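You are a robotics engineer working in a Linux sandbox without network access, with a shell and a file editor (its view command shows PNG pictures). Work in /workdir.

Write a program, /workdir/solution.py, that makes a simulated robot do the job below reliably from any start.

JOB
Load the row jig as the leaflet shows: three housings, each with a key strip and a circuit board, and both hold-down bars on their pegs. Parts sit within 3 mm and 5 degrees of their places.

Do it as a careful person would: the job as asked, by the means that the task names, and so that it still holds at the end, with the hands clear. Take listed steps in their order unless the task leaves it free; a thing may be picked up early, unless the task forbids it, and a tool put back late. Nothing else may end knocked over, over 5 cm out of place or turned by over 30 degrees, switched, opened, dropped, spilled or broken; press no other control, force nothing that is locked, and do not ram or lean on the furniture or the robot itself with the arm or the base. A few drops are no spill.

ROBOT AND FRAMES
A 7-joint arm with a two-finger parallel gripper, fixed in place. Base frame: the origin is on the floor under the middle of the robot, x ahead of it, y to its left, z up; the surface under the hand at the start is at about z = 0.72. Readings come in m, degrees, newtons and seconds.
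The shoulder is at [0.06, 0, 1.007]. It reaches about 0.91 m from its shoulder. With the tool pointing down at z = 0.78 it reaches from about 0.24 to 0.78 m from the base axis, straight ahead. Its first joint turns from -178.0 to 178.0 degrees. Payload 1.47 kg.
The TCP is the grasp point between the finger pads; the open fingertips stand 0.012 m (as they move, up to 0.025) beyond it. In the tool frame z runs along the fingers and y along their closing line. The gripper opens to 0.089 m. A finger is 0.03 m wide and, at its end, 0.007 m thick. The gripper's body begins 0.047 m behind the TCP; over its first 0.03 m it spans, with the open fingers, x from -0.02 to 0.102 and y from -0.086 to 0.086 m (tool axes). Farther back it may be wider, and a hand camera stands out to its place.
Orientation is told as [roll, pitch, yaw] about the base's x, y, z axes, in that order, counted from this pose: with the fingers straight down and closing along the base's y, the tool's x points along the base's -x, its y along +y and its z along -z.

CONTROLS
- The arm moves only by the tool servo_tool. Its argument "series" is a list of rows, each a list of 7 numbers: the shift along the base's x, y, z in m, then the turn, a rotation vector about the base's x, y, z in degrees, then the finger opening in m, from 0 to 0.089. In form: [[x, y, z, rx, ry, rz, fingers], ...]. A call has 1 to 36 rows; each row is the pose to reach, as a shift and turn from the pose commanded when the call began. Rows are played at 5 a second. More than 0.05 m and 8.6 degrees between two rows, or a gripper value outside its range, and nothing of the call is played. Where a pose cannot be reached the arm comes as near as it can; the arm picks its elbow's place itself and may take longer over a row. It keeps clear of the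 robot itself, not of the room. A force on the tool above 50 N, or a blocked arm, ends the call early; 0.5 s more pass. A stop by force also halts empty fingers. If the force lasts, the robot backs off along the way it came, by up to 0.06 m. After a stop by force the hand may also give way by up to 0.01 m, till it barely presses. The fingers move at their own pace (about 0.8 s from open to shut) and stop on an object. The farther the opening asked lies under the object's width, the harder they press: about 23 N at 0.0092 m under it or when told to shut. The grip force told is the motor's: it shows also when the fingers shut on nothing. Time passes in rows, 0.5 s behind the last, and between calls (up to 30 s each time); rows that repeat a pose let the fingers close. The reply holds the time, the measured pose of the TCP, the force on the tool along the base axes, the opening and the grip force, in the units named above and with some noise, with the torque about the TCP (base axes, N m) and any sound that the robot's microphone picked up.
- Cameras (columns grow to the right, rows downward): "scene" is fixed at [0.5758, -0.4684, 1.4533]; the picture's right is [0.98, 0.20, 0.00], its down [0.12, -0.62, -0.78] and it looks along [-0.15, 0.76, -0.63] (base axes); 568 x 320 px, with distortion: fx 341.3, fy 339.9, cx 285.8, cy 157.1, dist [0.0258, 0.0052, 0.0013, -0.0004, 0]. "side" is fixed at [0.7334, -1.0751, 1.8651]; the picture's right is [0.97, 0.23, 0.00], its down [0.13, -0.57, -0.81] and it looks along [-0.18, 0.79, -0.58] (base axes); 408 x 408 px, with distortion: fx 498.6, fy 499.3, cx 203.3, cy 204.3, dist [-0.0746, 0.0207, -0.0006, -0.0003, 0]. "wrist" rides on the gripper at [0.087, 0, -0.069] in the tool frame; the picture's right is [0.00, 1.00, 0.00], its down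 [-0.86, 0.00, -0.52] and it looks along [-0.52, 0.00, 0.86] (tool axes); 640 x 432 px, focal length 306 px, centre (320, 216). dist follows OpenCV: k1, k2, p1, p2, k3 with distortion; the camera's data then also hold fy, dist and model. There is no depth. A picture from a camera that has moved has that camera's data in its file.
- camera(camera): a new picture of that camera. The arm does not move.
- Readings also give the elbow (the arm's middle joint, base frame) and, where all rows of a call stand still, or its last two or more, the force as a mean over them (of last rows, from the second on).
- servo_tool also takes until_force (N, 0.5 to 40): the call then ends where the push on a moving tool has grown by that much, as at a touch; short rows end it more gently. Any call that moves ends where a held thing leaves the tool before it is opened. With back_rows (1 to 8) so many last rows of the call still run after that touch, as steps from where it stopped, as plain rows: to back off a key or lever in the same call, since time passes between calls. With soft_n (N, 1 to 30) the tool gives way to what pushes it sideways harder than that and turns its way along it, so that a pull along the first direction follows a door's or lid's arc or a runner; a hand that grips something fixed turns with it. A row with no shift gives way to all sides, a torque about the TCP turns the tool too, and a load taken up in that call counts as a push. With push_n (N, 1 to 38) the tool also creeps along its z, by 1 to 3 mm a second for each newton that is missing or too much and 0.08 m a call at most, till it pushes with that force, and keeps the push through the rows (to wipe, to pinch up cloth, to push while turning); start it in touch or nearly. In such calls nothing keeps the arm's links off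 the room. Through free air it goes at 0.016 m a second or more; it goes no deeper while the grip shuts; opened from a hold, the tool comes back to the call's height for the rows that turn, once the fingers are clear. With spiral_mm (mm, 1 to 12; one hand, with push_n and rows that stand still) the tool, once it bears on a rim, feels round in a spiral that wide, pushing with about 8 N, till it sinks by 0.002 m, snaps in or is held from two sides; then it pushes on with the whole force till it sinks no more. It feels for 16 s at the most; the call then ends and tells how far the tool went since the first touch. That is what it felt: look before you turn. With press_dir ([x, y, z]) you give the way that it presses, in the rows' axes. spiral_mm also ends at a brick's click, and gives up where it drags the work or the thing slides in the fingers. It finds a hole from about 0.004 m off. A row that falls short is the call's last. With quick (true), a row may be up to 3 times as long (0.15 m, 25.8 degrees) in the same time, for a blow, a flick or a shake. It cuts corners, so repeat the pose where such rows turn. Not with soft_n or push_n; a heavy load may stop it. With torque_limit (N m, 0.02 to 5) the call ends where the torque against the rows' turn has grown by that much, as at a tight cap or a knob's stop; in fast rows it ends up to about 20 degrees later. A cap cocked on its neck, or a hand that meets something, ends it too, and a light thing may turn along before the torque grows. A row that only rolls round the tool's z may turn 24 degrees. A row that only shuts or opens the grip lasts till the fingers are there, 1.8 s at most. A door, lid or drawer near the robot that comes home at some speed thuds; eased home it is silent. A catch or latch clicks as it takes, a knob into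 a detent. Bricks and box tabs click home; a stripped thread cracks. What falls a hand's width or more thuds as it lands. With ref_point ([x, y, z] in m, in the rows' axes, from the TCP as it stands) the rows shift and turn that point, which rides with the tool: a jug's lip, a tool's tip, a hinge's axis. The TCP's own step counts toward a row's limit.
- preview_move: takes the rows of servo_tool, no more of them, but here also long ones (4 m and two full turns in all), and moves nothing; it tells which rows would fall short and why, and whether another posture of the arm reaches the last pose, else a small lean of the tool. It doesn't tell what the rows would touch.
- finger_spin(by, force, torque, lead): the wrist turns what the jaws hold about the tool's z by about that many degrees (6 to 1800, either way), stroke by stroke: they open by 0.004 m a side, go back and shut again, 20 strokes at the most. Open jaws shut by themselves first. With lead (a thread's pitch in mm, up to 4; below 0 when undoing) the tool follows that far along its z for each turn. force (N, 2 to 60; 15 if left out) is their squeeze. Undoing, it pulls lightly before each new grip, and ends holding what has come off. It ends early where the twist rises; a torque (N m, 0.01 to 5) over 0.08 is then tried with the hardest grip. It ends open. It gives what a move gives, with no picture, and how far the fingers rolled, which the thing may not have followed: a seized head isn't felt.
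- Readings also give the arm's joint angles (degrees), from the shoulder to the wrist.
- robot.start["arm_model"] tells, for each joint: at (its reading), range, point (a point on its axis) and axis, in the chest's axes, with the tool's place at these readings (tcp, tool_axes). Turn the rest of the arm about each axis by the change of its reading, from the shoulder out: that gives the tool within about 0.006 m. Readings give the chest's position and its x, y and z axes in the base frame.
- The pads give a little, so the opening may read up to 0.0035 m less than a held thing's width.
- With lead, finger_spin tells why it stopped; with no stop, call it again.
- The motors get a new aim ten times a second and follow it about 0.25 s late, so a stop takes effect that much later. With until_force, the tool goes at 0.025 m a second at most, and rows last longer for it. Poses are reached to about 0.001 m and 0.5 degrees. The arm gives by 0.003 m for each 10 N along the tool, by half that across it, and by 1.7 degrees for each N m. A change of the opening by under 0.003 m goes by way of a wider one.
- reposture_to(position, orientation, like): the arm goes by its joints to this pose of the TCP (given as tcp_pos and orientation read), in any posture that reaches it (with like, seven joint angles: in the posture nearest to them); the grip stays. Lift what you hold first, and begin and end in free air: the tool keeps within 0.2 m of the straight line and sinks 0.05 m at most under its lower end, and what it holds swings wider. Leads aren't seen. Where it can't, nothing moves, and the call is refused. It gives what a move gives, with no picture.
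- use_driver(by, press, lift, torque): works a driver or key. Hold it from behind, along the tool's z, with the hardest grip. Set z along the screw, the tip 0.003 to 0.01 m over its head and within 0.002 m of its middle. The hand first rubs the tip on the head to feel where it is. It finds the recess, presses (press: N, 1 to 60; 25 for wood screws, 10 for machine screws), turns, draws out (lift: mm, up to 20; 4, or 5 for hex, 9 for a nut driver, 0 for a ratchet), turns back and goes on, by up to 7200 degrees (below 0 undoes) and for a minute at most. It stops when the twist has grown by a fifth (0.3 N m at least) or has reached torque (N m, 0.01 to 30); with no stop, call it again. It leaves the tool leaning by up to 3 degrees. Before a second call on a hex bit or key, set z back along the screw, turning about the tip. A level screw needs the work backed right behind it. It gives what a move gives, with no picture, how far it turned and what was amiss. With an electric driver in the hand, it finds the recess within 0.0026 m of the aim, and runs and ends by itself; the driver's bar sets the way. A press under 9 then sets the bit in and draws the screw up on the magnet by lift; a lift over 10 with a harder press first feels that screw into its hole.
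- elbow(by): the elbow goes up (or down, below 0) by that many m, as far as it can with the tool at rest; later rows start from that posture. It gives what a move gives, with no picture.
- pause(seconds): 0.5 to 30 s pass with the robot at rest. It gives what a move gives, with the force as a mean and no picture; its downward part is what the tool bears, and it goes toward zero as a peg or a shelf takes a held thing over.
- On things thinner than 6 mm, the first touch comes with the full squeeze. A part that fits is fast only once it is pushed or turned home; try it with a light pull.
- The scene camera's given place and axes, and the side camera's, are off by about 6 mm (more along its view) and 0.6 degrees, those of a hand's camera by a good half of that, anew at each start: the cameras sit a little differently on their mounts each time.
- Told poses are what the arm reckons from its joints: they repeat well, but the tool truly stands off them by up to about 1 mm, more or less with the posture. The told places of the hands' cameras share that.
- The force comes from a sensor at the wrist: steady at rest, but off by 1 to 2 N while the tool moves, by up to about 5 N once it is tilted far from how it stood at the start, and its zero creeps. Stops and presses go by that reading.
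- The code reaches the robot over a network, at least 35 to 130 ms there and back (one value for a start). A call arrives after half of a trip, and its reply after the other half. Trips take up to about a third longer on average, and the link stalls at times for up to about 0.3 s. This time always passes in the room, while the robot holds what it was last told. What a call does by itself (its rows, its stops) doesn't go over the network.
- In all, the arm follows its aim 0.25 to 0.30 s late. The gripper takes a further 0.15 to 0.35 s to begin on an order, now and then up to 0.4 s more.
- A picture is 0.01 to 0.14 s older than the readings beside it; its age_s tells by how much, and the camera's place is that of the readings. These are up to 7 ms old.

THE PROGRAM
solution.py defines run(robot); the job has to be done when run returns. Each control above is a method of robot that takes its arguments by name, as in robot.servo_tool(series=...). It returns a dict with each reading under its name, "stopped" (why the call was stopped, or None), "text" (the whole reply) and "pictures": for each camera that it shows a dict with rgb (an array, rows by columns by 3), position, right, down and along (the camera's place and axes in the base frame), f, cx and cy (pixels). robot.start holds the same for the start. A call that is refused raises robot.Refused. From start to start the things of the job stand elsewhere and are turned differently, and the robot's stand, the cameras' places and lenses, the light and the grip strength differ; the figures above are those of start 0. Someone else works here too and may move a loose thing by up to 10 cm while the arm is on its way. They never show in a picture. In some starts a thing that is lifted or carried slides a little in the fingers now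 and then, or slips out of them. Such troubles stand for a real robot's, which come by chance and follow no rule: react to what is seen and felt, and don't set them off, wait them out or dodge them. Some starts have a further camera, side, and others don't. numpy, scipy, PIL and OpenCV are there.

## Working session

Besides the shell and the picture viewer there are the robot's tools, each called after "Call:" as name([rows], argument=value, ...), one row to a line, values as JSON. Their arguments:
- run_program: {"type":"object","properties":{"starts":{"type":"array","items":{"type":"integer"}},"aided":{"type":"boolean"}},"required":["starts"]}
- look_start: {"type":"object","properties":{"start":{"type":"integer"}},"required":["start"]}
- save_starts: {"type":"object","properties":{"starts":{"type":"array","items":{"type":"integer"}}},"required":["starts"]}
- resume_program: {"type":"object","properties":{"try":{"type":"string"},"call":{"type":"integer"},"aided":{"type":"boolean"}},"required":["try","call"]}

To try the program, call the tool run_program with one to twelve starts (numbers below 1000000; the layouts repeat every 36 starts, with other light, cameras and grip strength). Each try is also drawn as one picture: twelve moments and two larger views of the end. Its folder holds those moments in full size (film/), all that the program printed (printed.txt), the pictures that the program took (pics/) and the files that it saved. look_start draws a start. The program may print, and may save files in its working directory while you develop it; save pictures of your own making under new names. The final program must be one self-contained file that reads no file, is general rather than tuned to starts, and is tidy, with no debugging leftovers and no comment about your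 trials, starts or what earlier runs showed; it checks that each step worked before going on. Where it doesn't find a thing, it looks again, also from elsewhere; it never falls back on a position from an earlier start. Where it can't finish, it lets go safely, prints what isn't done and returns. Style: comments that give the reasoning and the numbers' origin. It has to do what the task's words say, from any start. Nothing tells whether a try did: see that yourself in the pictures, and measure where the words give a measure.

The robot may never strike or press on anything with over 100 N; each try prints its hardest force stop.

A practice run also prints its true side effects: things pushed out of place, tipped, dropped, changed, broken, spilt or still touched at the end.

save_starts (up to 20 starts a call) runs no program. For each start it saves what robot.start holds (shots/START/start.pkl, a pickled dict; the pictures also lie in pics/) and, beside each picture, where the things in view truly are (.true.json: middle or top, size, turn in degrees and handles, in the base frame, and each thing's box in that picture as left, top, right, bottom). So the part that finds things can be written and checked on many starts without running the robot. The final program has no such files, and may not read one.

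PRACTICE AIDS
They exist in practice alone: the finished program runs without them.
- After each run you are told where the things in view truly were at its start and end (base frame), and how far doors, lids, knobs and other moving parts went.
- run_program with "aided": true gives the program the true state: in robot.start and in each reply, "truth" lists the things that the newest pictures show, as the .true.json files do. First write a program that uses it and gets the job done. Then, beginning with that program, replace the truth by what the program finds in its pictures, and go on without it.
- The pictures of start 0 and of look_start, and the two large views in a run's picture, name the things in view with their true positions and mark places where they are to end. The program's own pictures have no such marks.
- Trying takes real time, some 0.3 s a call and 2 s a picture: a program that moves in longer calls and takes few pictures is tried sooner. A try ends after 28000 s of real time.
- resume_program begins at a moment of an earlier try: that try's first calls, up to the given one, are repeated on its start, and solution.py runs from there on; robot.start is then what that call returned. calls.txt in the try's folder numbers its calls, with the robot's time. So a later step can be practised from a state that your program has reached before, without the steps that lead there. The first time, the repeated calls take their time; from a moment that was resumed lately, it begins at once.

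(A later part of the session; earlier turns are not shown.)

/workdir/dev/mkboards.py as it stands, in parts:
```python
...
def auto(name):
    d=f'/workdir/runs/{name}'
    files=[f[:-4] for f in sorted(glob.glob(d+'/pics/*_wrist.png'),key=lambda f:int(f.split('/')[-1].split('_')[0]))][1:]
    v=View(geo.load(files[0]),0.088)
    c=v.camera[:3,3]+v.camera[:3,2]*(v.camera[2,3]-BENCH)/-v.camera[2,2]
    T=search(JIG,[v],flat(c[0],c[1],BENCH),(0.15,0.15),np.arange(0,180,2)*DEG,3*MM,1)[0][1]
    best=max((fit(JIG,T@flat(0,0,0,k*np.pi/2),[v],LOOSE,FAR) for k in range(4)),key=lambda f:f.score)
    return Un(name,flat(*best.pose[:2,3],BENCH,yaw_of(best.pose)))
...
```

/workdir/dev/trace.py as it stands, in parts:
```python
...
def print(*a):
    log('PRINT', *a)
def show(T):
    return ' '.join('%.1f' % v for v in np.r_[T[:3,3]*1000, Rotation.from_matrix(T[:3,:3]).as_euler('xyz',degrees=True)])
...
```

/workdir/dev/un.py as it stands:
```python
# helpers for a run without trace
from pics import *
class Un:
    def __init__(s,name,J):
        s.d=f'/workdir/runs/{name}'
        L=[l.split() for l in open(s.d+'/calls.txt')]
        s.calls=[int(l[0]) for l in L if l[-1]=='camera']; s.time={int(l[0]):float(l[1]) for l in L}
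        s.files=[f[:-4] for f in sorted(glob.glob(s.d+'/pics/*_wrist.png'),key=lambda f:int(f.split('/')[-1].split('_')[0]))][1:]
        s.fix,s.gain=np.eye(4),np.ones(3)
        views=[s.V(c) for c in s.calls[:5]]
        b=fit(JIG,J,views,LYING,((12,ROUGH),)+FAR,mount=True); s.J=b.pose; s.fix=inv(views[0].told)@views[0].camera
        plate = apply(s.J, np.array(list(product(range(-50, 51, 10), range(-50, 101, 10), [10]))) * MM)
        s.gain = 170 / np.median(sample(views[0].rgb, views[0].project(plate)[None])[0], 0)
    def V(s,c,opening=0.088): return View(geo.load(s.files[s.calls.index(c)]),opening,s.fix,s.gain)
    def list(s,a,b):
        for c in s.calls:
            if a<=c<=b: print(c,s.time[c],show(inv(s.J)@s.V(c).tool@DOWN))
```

View /workdir/runs/076_start548/film.png

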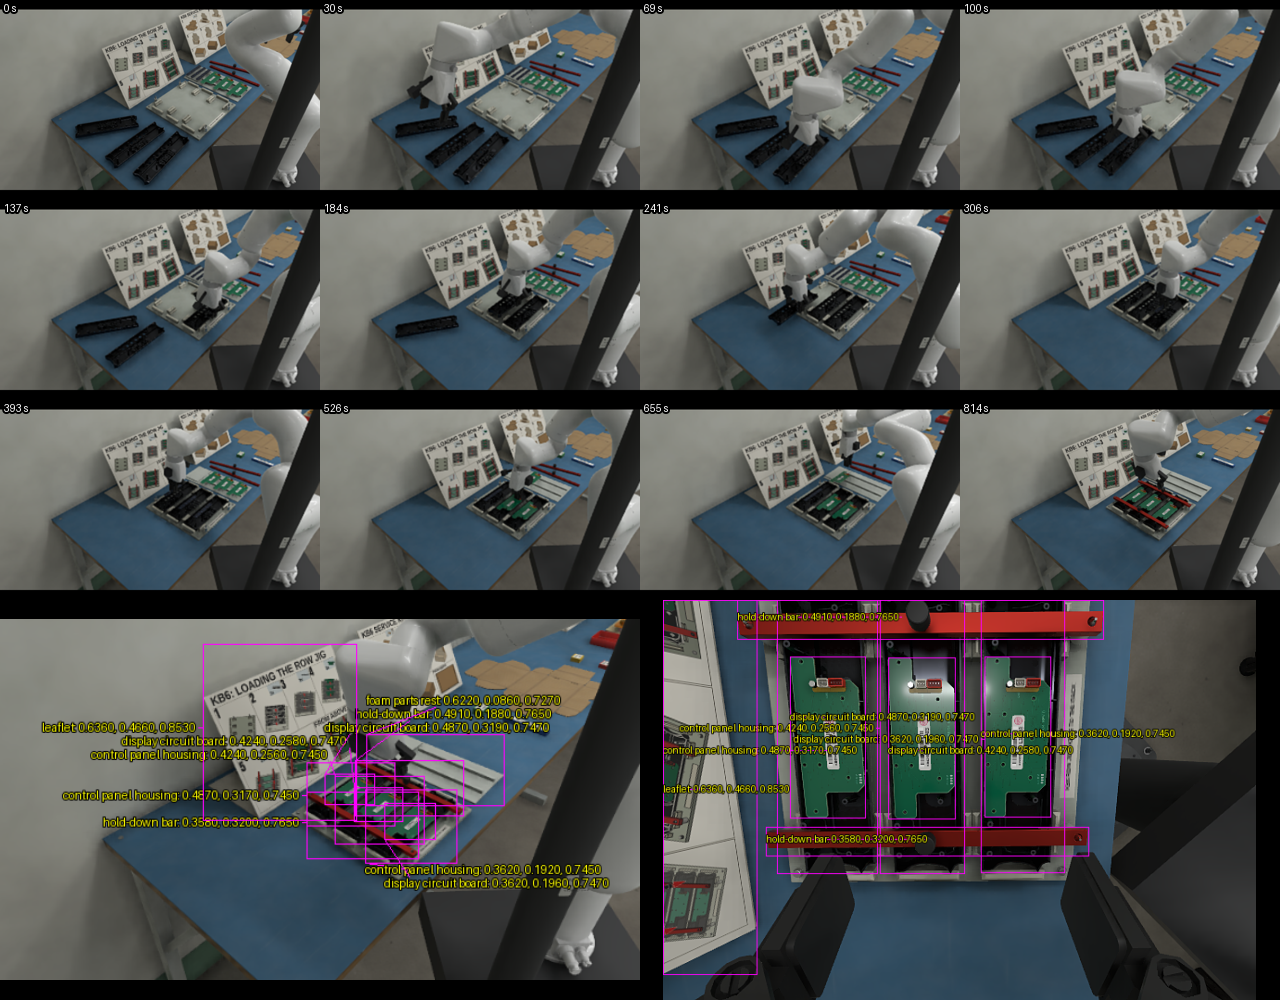

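View /workdir/runs/076_start569/film.png

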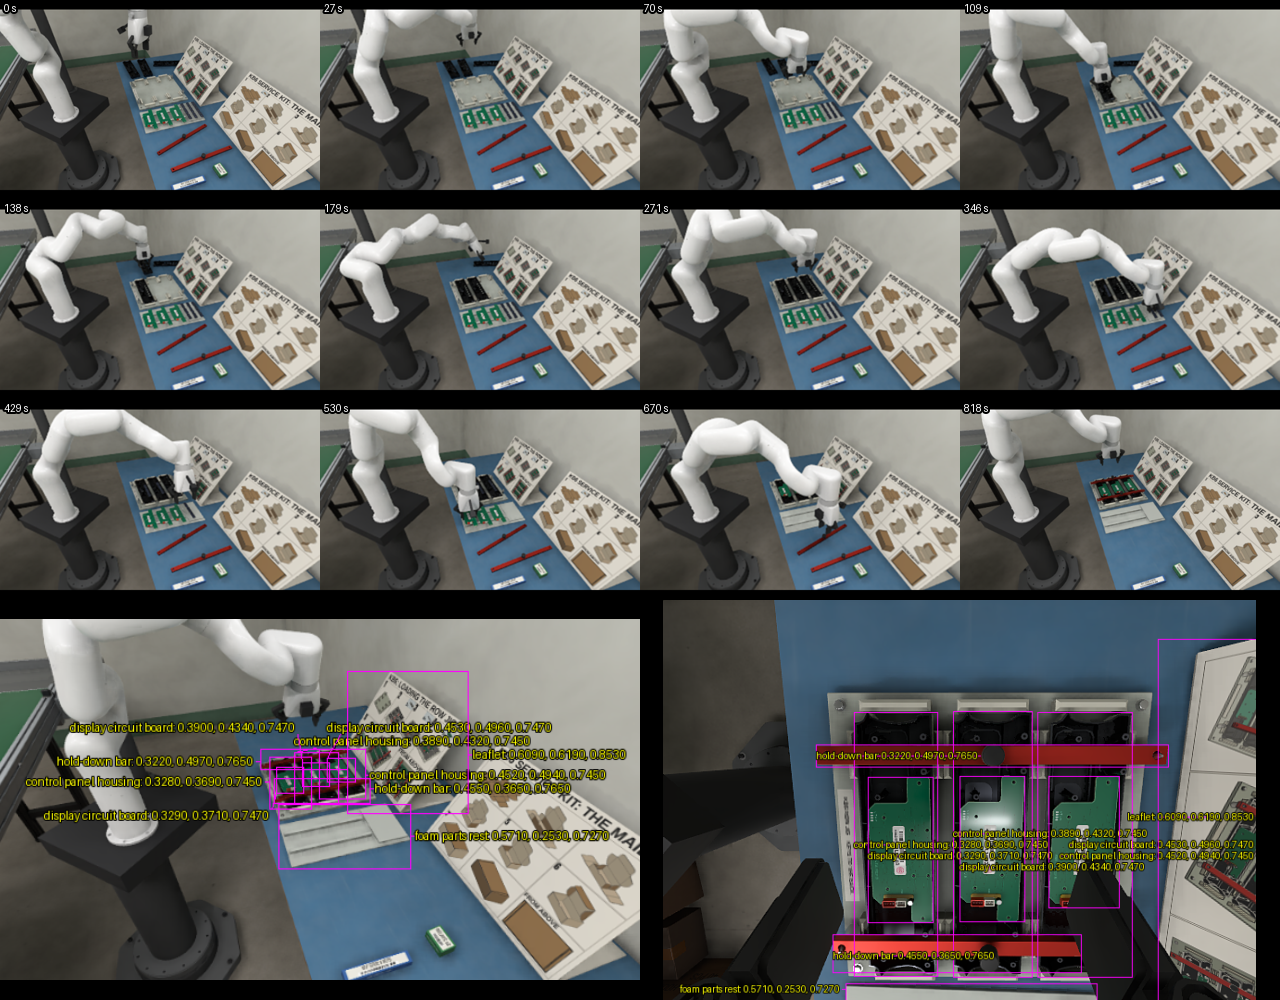

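```bash
cd /workdir/dev; cat mkboards.py | head -30; cat sheet.py; python3 - <<'E'
import re
src=open('mkboards.py').read()
E
```

```text
from un import *
import os
from multiprocessing import Pool
cv2.setNumThreads(1)
def auto(name):
    d=f'/workdir/runs/{name}'
    files=[f[:-4] for f in sorted(glob.glob(d+'/pics/*_wrist.png'),key=lambda f:int(f.split('/')[-1].split('_')[0]))][1:]
    v=View(geo.load(files[0]),0.088)
    c=v.camera[:3,3]+v.camera[:3,2]*(v.camera[2,3]-BENCH)/-v.camera[2,2]
    T=search(JIG,[v],flat(c[0],c[1],BENCH),(0.15,0.15),np.arange(0,180,2)*DEG,3*MM,1)[0][1]
    best=max((fit(JIG,T@flat(0,0,0,k*np.pi/2),[v],LOOSE,FAR) for k in range(4)),key=lambda f:f.score)
    return Un(name,flat(*best.pose[:2,3],BENCH,yaw_of(best.pose)))
def work(name):
    try: u=auto(name)
    except Exception as e: return name,None
    cs=u.calls; out=[]
    tools={c:u.V(c).tool for c in cs}
    i=12
    while i<len(cs)-2:
        if all(tools[c][2,3]>0.84 for c in cs[i:i+3]):
            vs=[u.V(c) for c in cs[i:i+3]]
            seen=fit(JIG,u.J,vs,2*KNOWN,NEAR)
            cor=u.J@inv(seen.pose) if seen.score>0.6 else np.eye(4)
            for v in vs: v.camera=cor@v.camera
            for y in (-88,0,88):
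                T=u.J@mm(0,y+1.4,26.2)
                if not has_colour(BOARD.shape,T,vs): continue
                b=max((fit(BOARD.shape,T@mm(dx,dy,0),vs,LOOSE,NEAR) for dx,dy in ((0,0),(-1,1.5),(0,-1.5))),key=lambda f:f.score)
                if b.score>0.65 and b.seen>2.2: out.append(dict(files=[u.files[cs.index(c)] for c in cs[i:i+3]],cor=cor,row=y,pose=b.pose,score=b.score,call=cs[i]))
            i+=3
import sys,glob,cv2,numpy as np
run,a,b,out=sys.argv[1],float(sys.argv[2]),float(sys.argv[3]),sys.argv[4]
cols=int(sys.argv[5]) if len(sys.argv)>5 else 5
d=f'/workdir/runs/{run}'
L=[l.split() for l in open(d+'/calls.txt')]
cams=[(int(l[0]),float(l[1])) for l in L if l[-1]=='camera']
files=sorted(glob.glob(d+'/pics/*_wrist.png'),key=lambda f:int(f.split('/')[-1].split('_')[0]))[1:]
ims=[]
w=1600//cols; h=w*432//640
for (c,t),f in zip(cams,files):
    if a<=t<=b:
        im=cv2.resize(cv2.imread(f),(w,h),interpolation=cv2.INTER_AREA)
        cv2.putText(im,f'{c} {t:.0f}s',(4,16),0,0.55,(0,255,255),2); ims.append(im)
while len(ims)%cols: ims.append(np.zeros_like(ims[0]))
cv2.imwrite(out,np.vstack([np.hstack(ims[i:i+cols]) for i in range(0,len(ims),cols)]))
print(len(ims))
```

```bash
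cd /workdir/runs; for r in 075_start550 076_start569; do echo $r; awk '$2>150 && $2<250' $r/calls.txt | tr '\n' ';'; echo; ls $r/film; done
```

```text
075_start550
76 151.7 s servo_tool;77 151.8 s camera;78 155.5 s servo_tool;79 155.6 s camera;80 157.3 s servo_tool;81 161.6 s servo_tool;82 161.7 s camera;83 163.8 s servo_tool;84 163.9 s camera;85 166.0 s servo_tool;86 166.1 s camera;87 171.4 s servo_tool;88 171.5 s camera;89 173.6 s servo_tool;90 173.7 s camera;91 175.8 s servo_tool;92 175.9 s camera;93 179.8 s servo_tool;94 180.0 s camera;95 182.7 s servo_tool;96 184.9 s servo_tool;97 186.4 s servo_tool;98 188.1 s servo_tool;99 188.2 s camera;100 205.2 s servo_tool;101 208.3 s servo_tool;102 209.7 s servo_tool;103 211.0 s servo_tool;104 212.4 s servo_tool;105 214.0 s servo_tool;106 219.9 s servo_tool;107 220.0 s camera;108 221.3 s elbow;109 223.4 s servo_tool;110 223.5 s camera;111 225.6 s servo_tool;112 225.7 s camera;113 230.4 s servo_tool;114 230.5 s camera;115 232.6 s servo_tool;116 232.7 s camera;117 234.8 s servo_tool;118 234.9 s camera;119 238.3 s servo_tool;120 238.4 s camera;121 241.0 s servo_tool;122 243.3 s servo_tool;123 244.6 s servo_tool;124 246.2 s servo_tool;125 246.3 s camera;
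00_0s.png
01_28s.png
02_67s.png
03_102s.png
04_143s.png
05_183s.png
06_264s.png
07_345s.png
08_448s.png
09_568s.png
10_720s.png
11_862s.png
076_start569
79 152.3 s servo_tool;80 152.4 s camera;81 153.6 s servo_tool;82 153.6 s camera;83 154.8 s servo_tool;84 156.0 s servo_tool;85 157.2 s servo_tool;86 158.3 s servo_tool;87 159.5 s servo_tool;88 159.5 s camera;89 160.8 s servo_tool;90 161.9 s servo_tool;91 161.9 s camera;92 164.6 s servo_tool;93 164.6 s camera;94 165.9 s servo_tool;95 167.1 s servo_tool;96 168.3 s servo_tool;97 169.2 s servo_tool;98 171.2 s servo_tool;99 171.2 s camera;100 173.2 s servo_tool;101 173.2 s camera;102 175.2 s servo_tool;103 175.2 s camera;104 179.5 s servo_tool;105 179.5 s camera;106 182.1 s servo_tool;107 184.2 s servo_tool;108 185.6 s servo_tool;109 187.1 s servo_tool;110 187.2 s camera;111 199.5 s servo_tool;112 202.4 s servo_tool;113 203.7 s servo_tool;114 205.2 s servo_tool;115 206.5 s servo_tool;116 207.6 s servo_tool;117 208.5 s elbow;118 214.1 s servo_tool;119 214.2 s camera;120 215.1 s elbow;121 217.2 s servo_tool;122 217.3 s camera;123 219.2 s servo_tool;124 219.3 s camera;125 223.2 s servo_tool;126 223.3 s camera;127 225.3 s servo_tool;128 225.3 s camera;129 227.3 s servo_tool;130 227.3 s camera;131 228.5 s elbow;132 231.2 s servo_tool;133 231.3 s camera;134 233.8 s servo_tool;135 236.0 s servo_tool;136 237.2 s servo_tool;137 238.7 s servo_tool;138 238.8 s camera;
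00_0s.png
01_27s.png
02_70s.png
03_109s.png
04_138s.png
05_179s.png
06_271s.png
07_346s.png
08_429s.png
09_530s.png
10_670s.png
11_818s.png
```

```bash
cd /workdir/dev; python3 sheet.py 075_start550 170 247 /tmp/s550.png 4; python3 sheet.py 076_start569 170 240 /tmp/s569.png 4; python3 - <<'E'
from mkboards import *
for n,a,b in (('075_start550',93,125),('076_start569',104,138)):
    u=auto(n); print(n,show(u.J)); u.list(a,b)
E
```

```text
16
16
075_start550 [354.2 396.3 720.   -0.   -0.  -44.9]
94 180.0 [-348.1  210.4   85.4   -6.4   30.   -90.5]
99 188.2 [-349.2  210.4   49.1   -6.9   29.6  -90.7]
107 220.0 [-237.3  -27.9  136.6    0.3   21.2    0.1]
110 223.5 [-289.4   50.2  134.8    0.3   21.2    0.1]
112 225.7 [-345.3  -29.4  136.5   -0.5   21.4   -0.2]
114 230.5 [ 67.4 -30.3 165.2   0.1  20.9   0. ]
116 232.7 [ 12.4  50.6 165.8  -0.2  21.4  -0.1]
118 234.9 [-41.9 -30.3 165.5   0.1  20.9  -0.1]
120 238.4 [-307.4   -0.1   76.6    0.7    0.2    3.6]
125 246.3 [-306.6   -0.8   41.7    0.5    0.1    3.4]
076_start569 [389.2 432.5 720.1   0.1   0.  -44.9]
105 179.5 [-321.5  149.2   84.2   -6.7   30.3 -109.5]
110 187.2 [-323.1  148.8   48.8   -6.    29.8 -109.5]
119 214.2 [-231.1  -29.6  135.6    0.4   21.2   -0.2]
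122 217.3 [-284.9   49.2  136.3    0.    20.8    0.1]
124 219.3 [-339.4  -31.1  135.7   -0.3   21.4   -0.1]
126 223.3 [ 66.4 -30.4 165.3  -0.1  21.   -0. ]
128 225.3 [ 12.6  49.6 165.6  -0.   21.1  -0. ]
130 227.3 [-42.8 -30.1 165.3  -0.1  21.   -0. ]
133 231.3 [-297.8    0.6   81.2    0.3   19.7   15. ]
138 238.8 [-298.     1.    45.8   -0.1   20.    14.9]
```

View /tmp/s550.png

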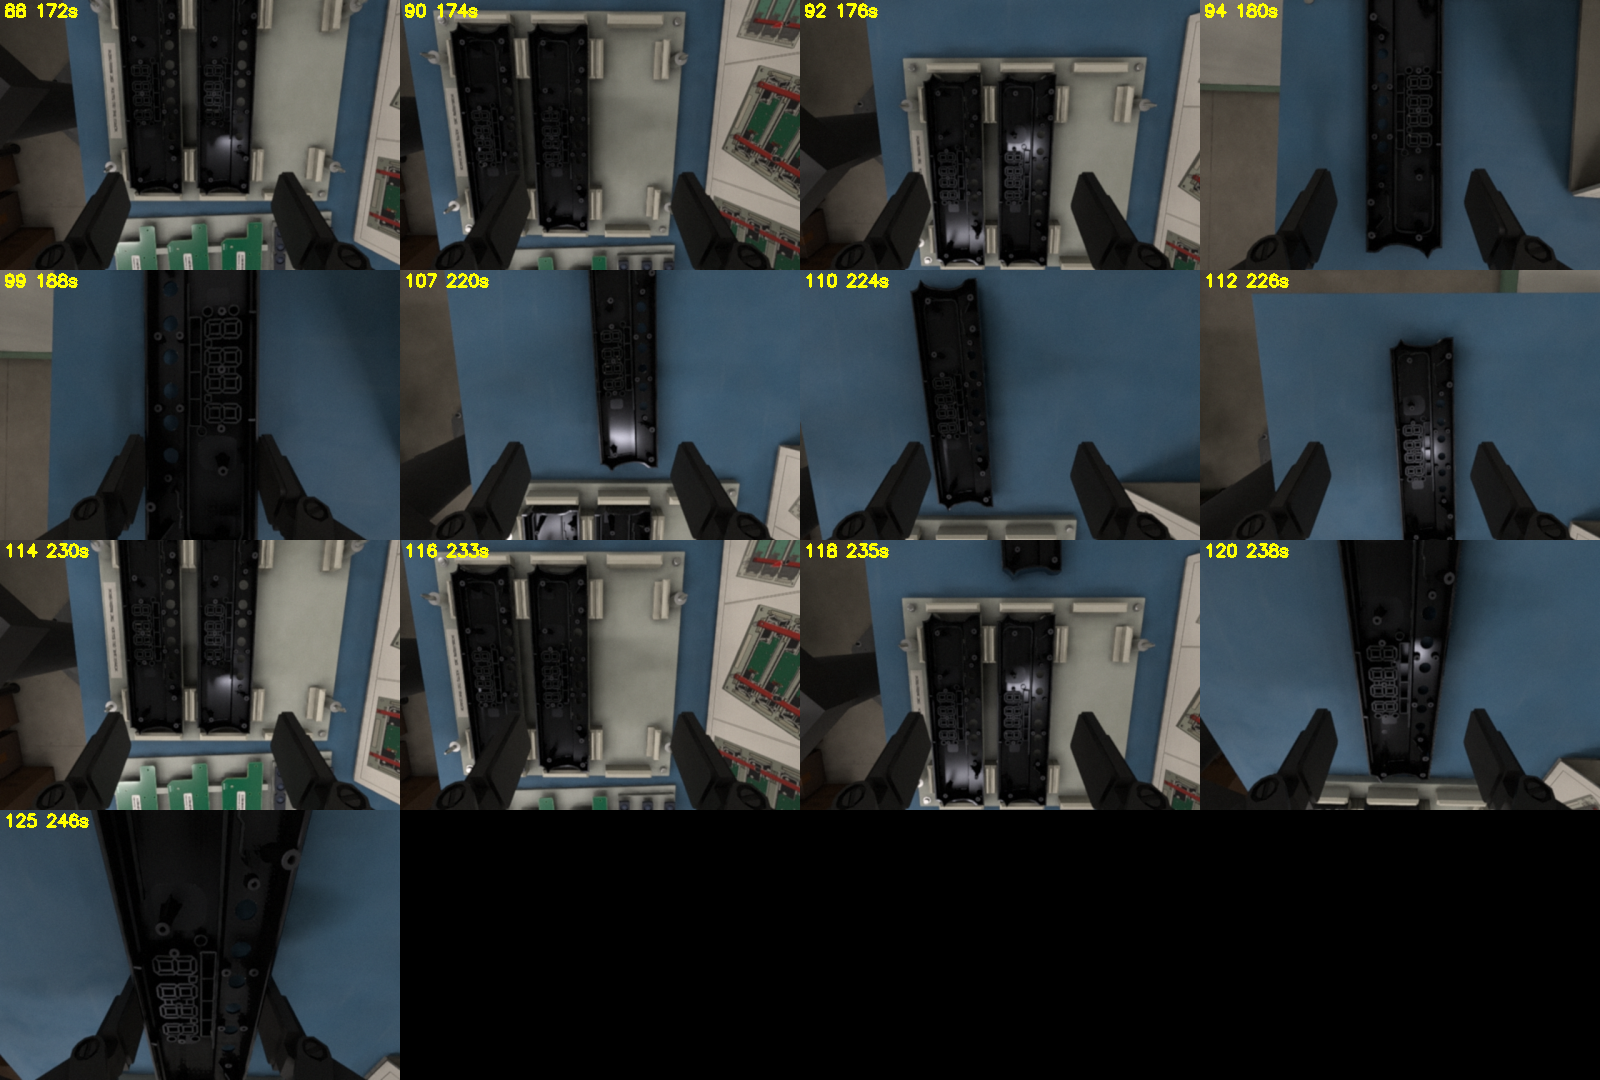

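View /tmp/s569.png

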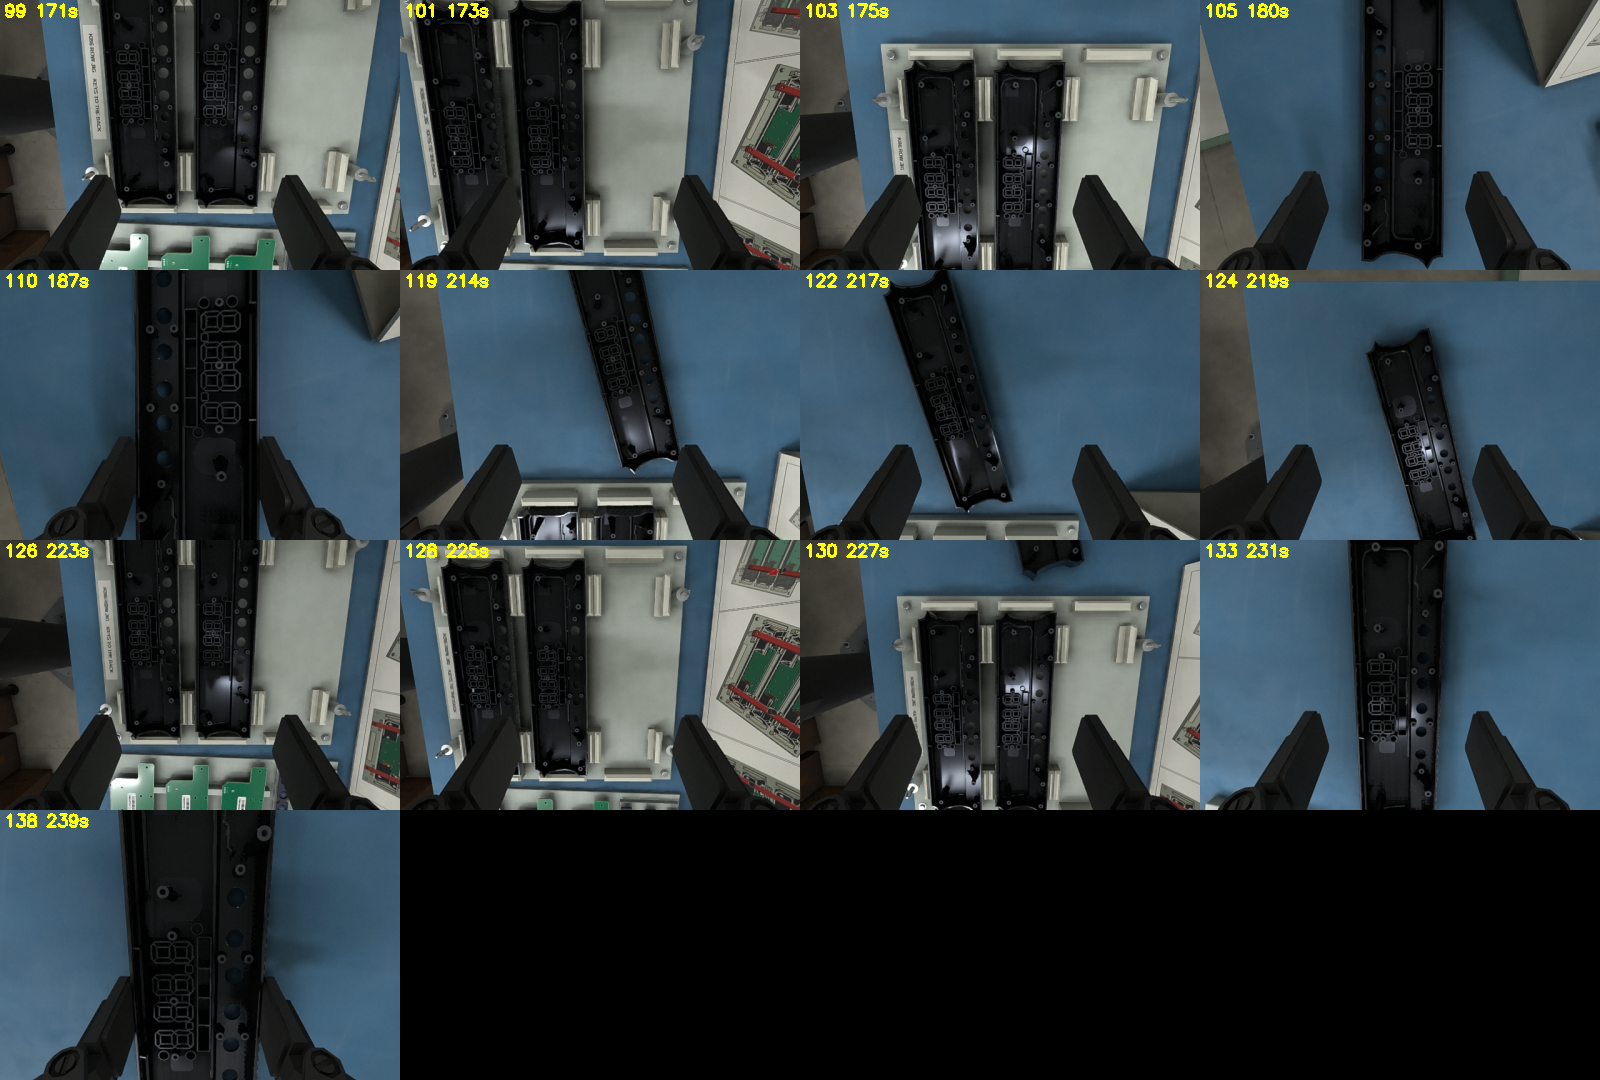

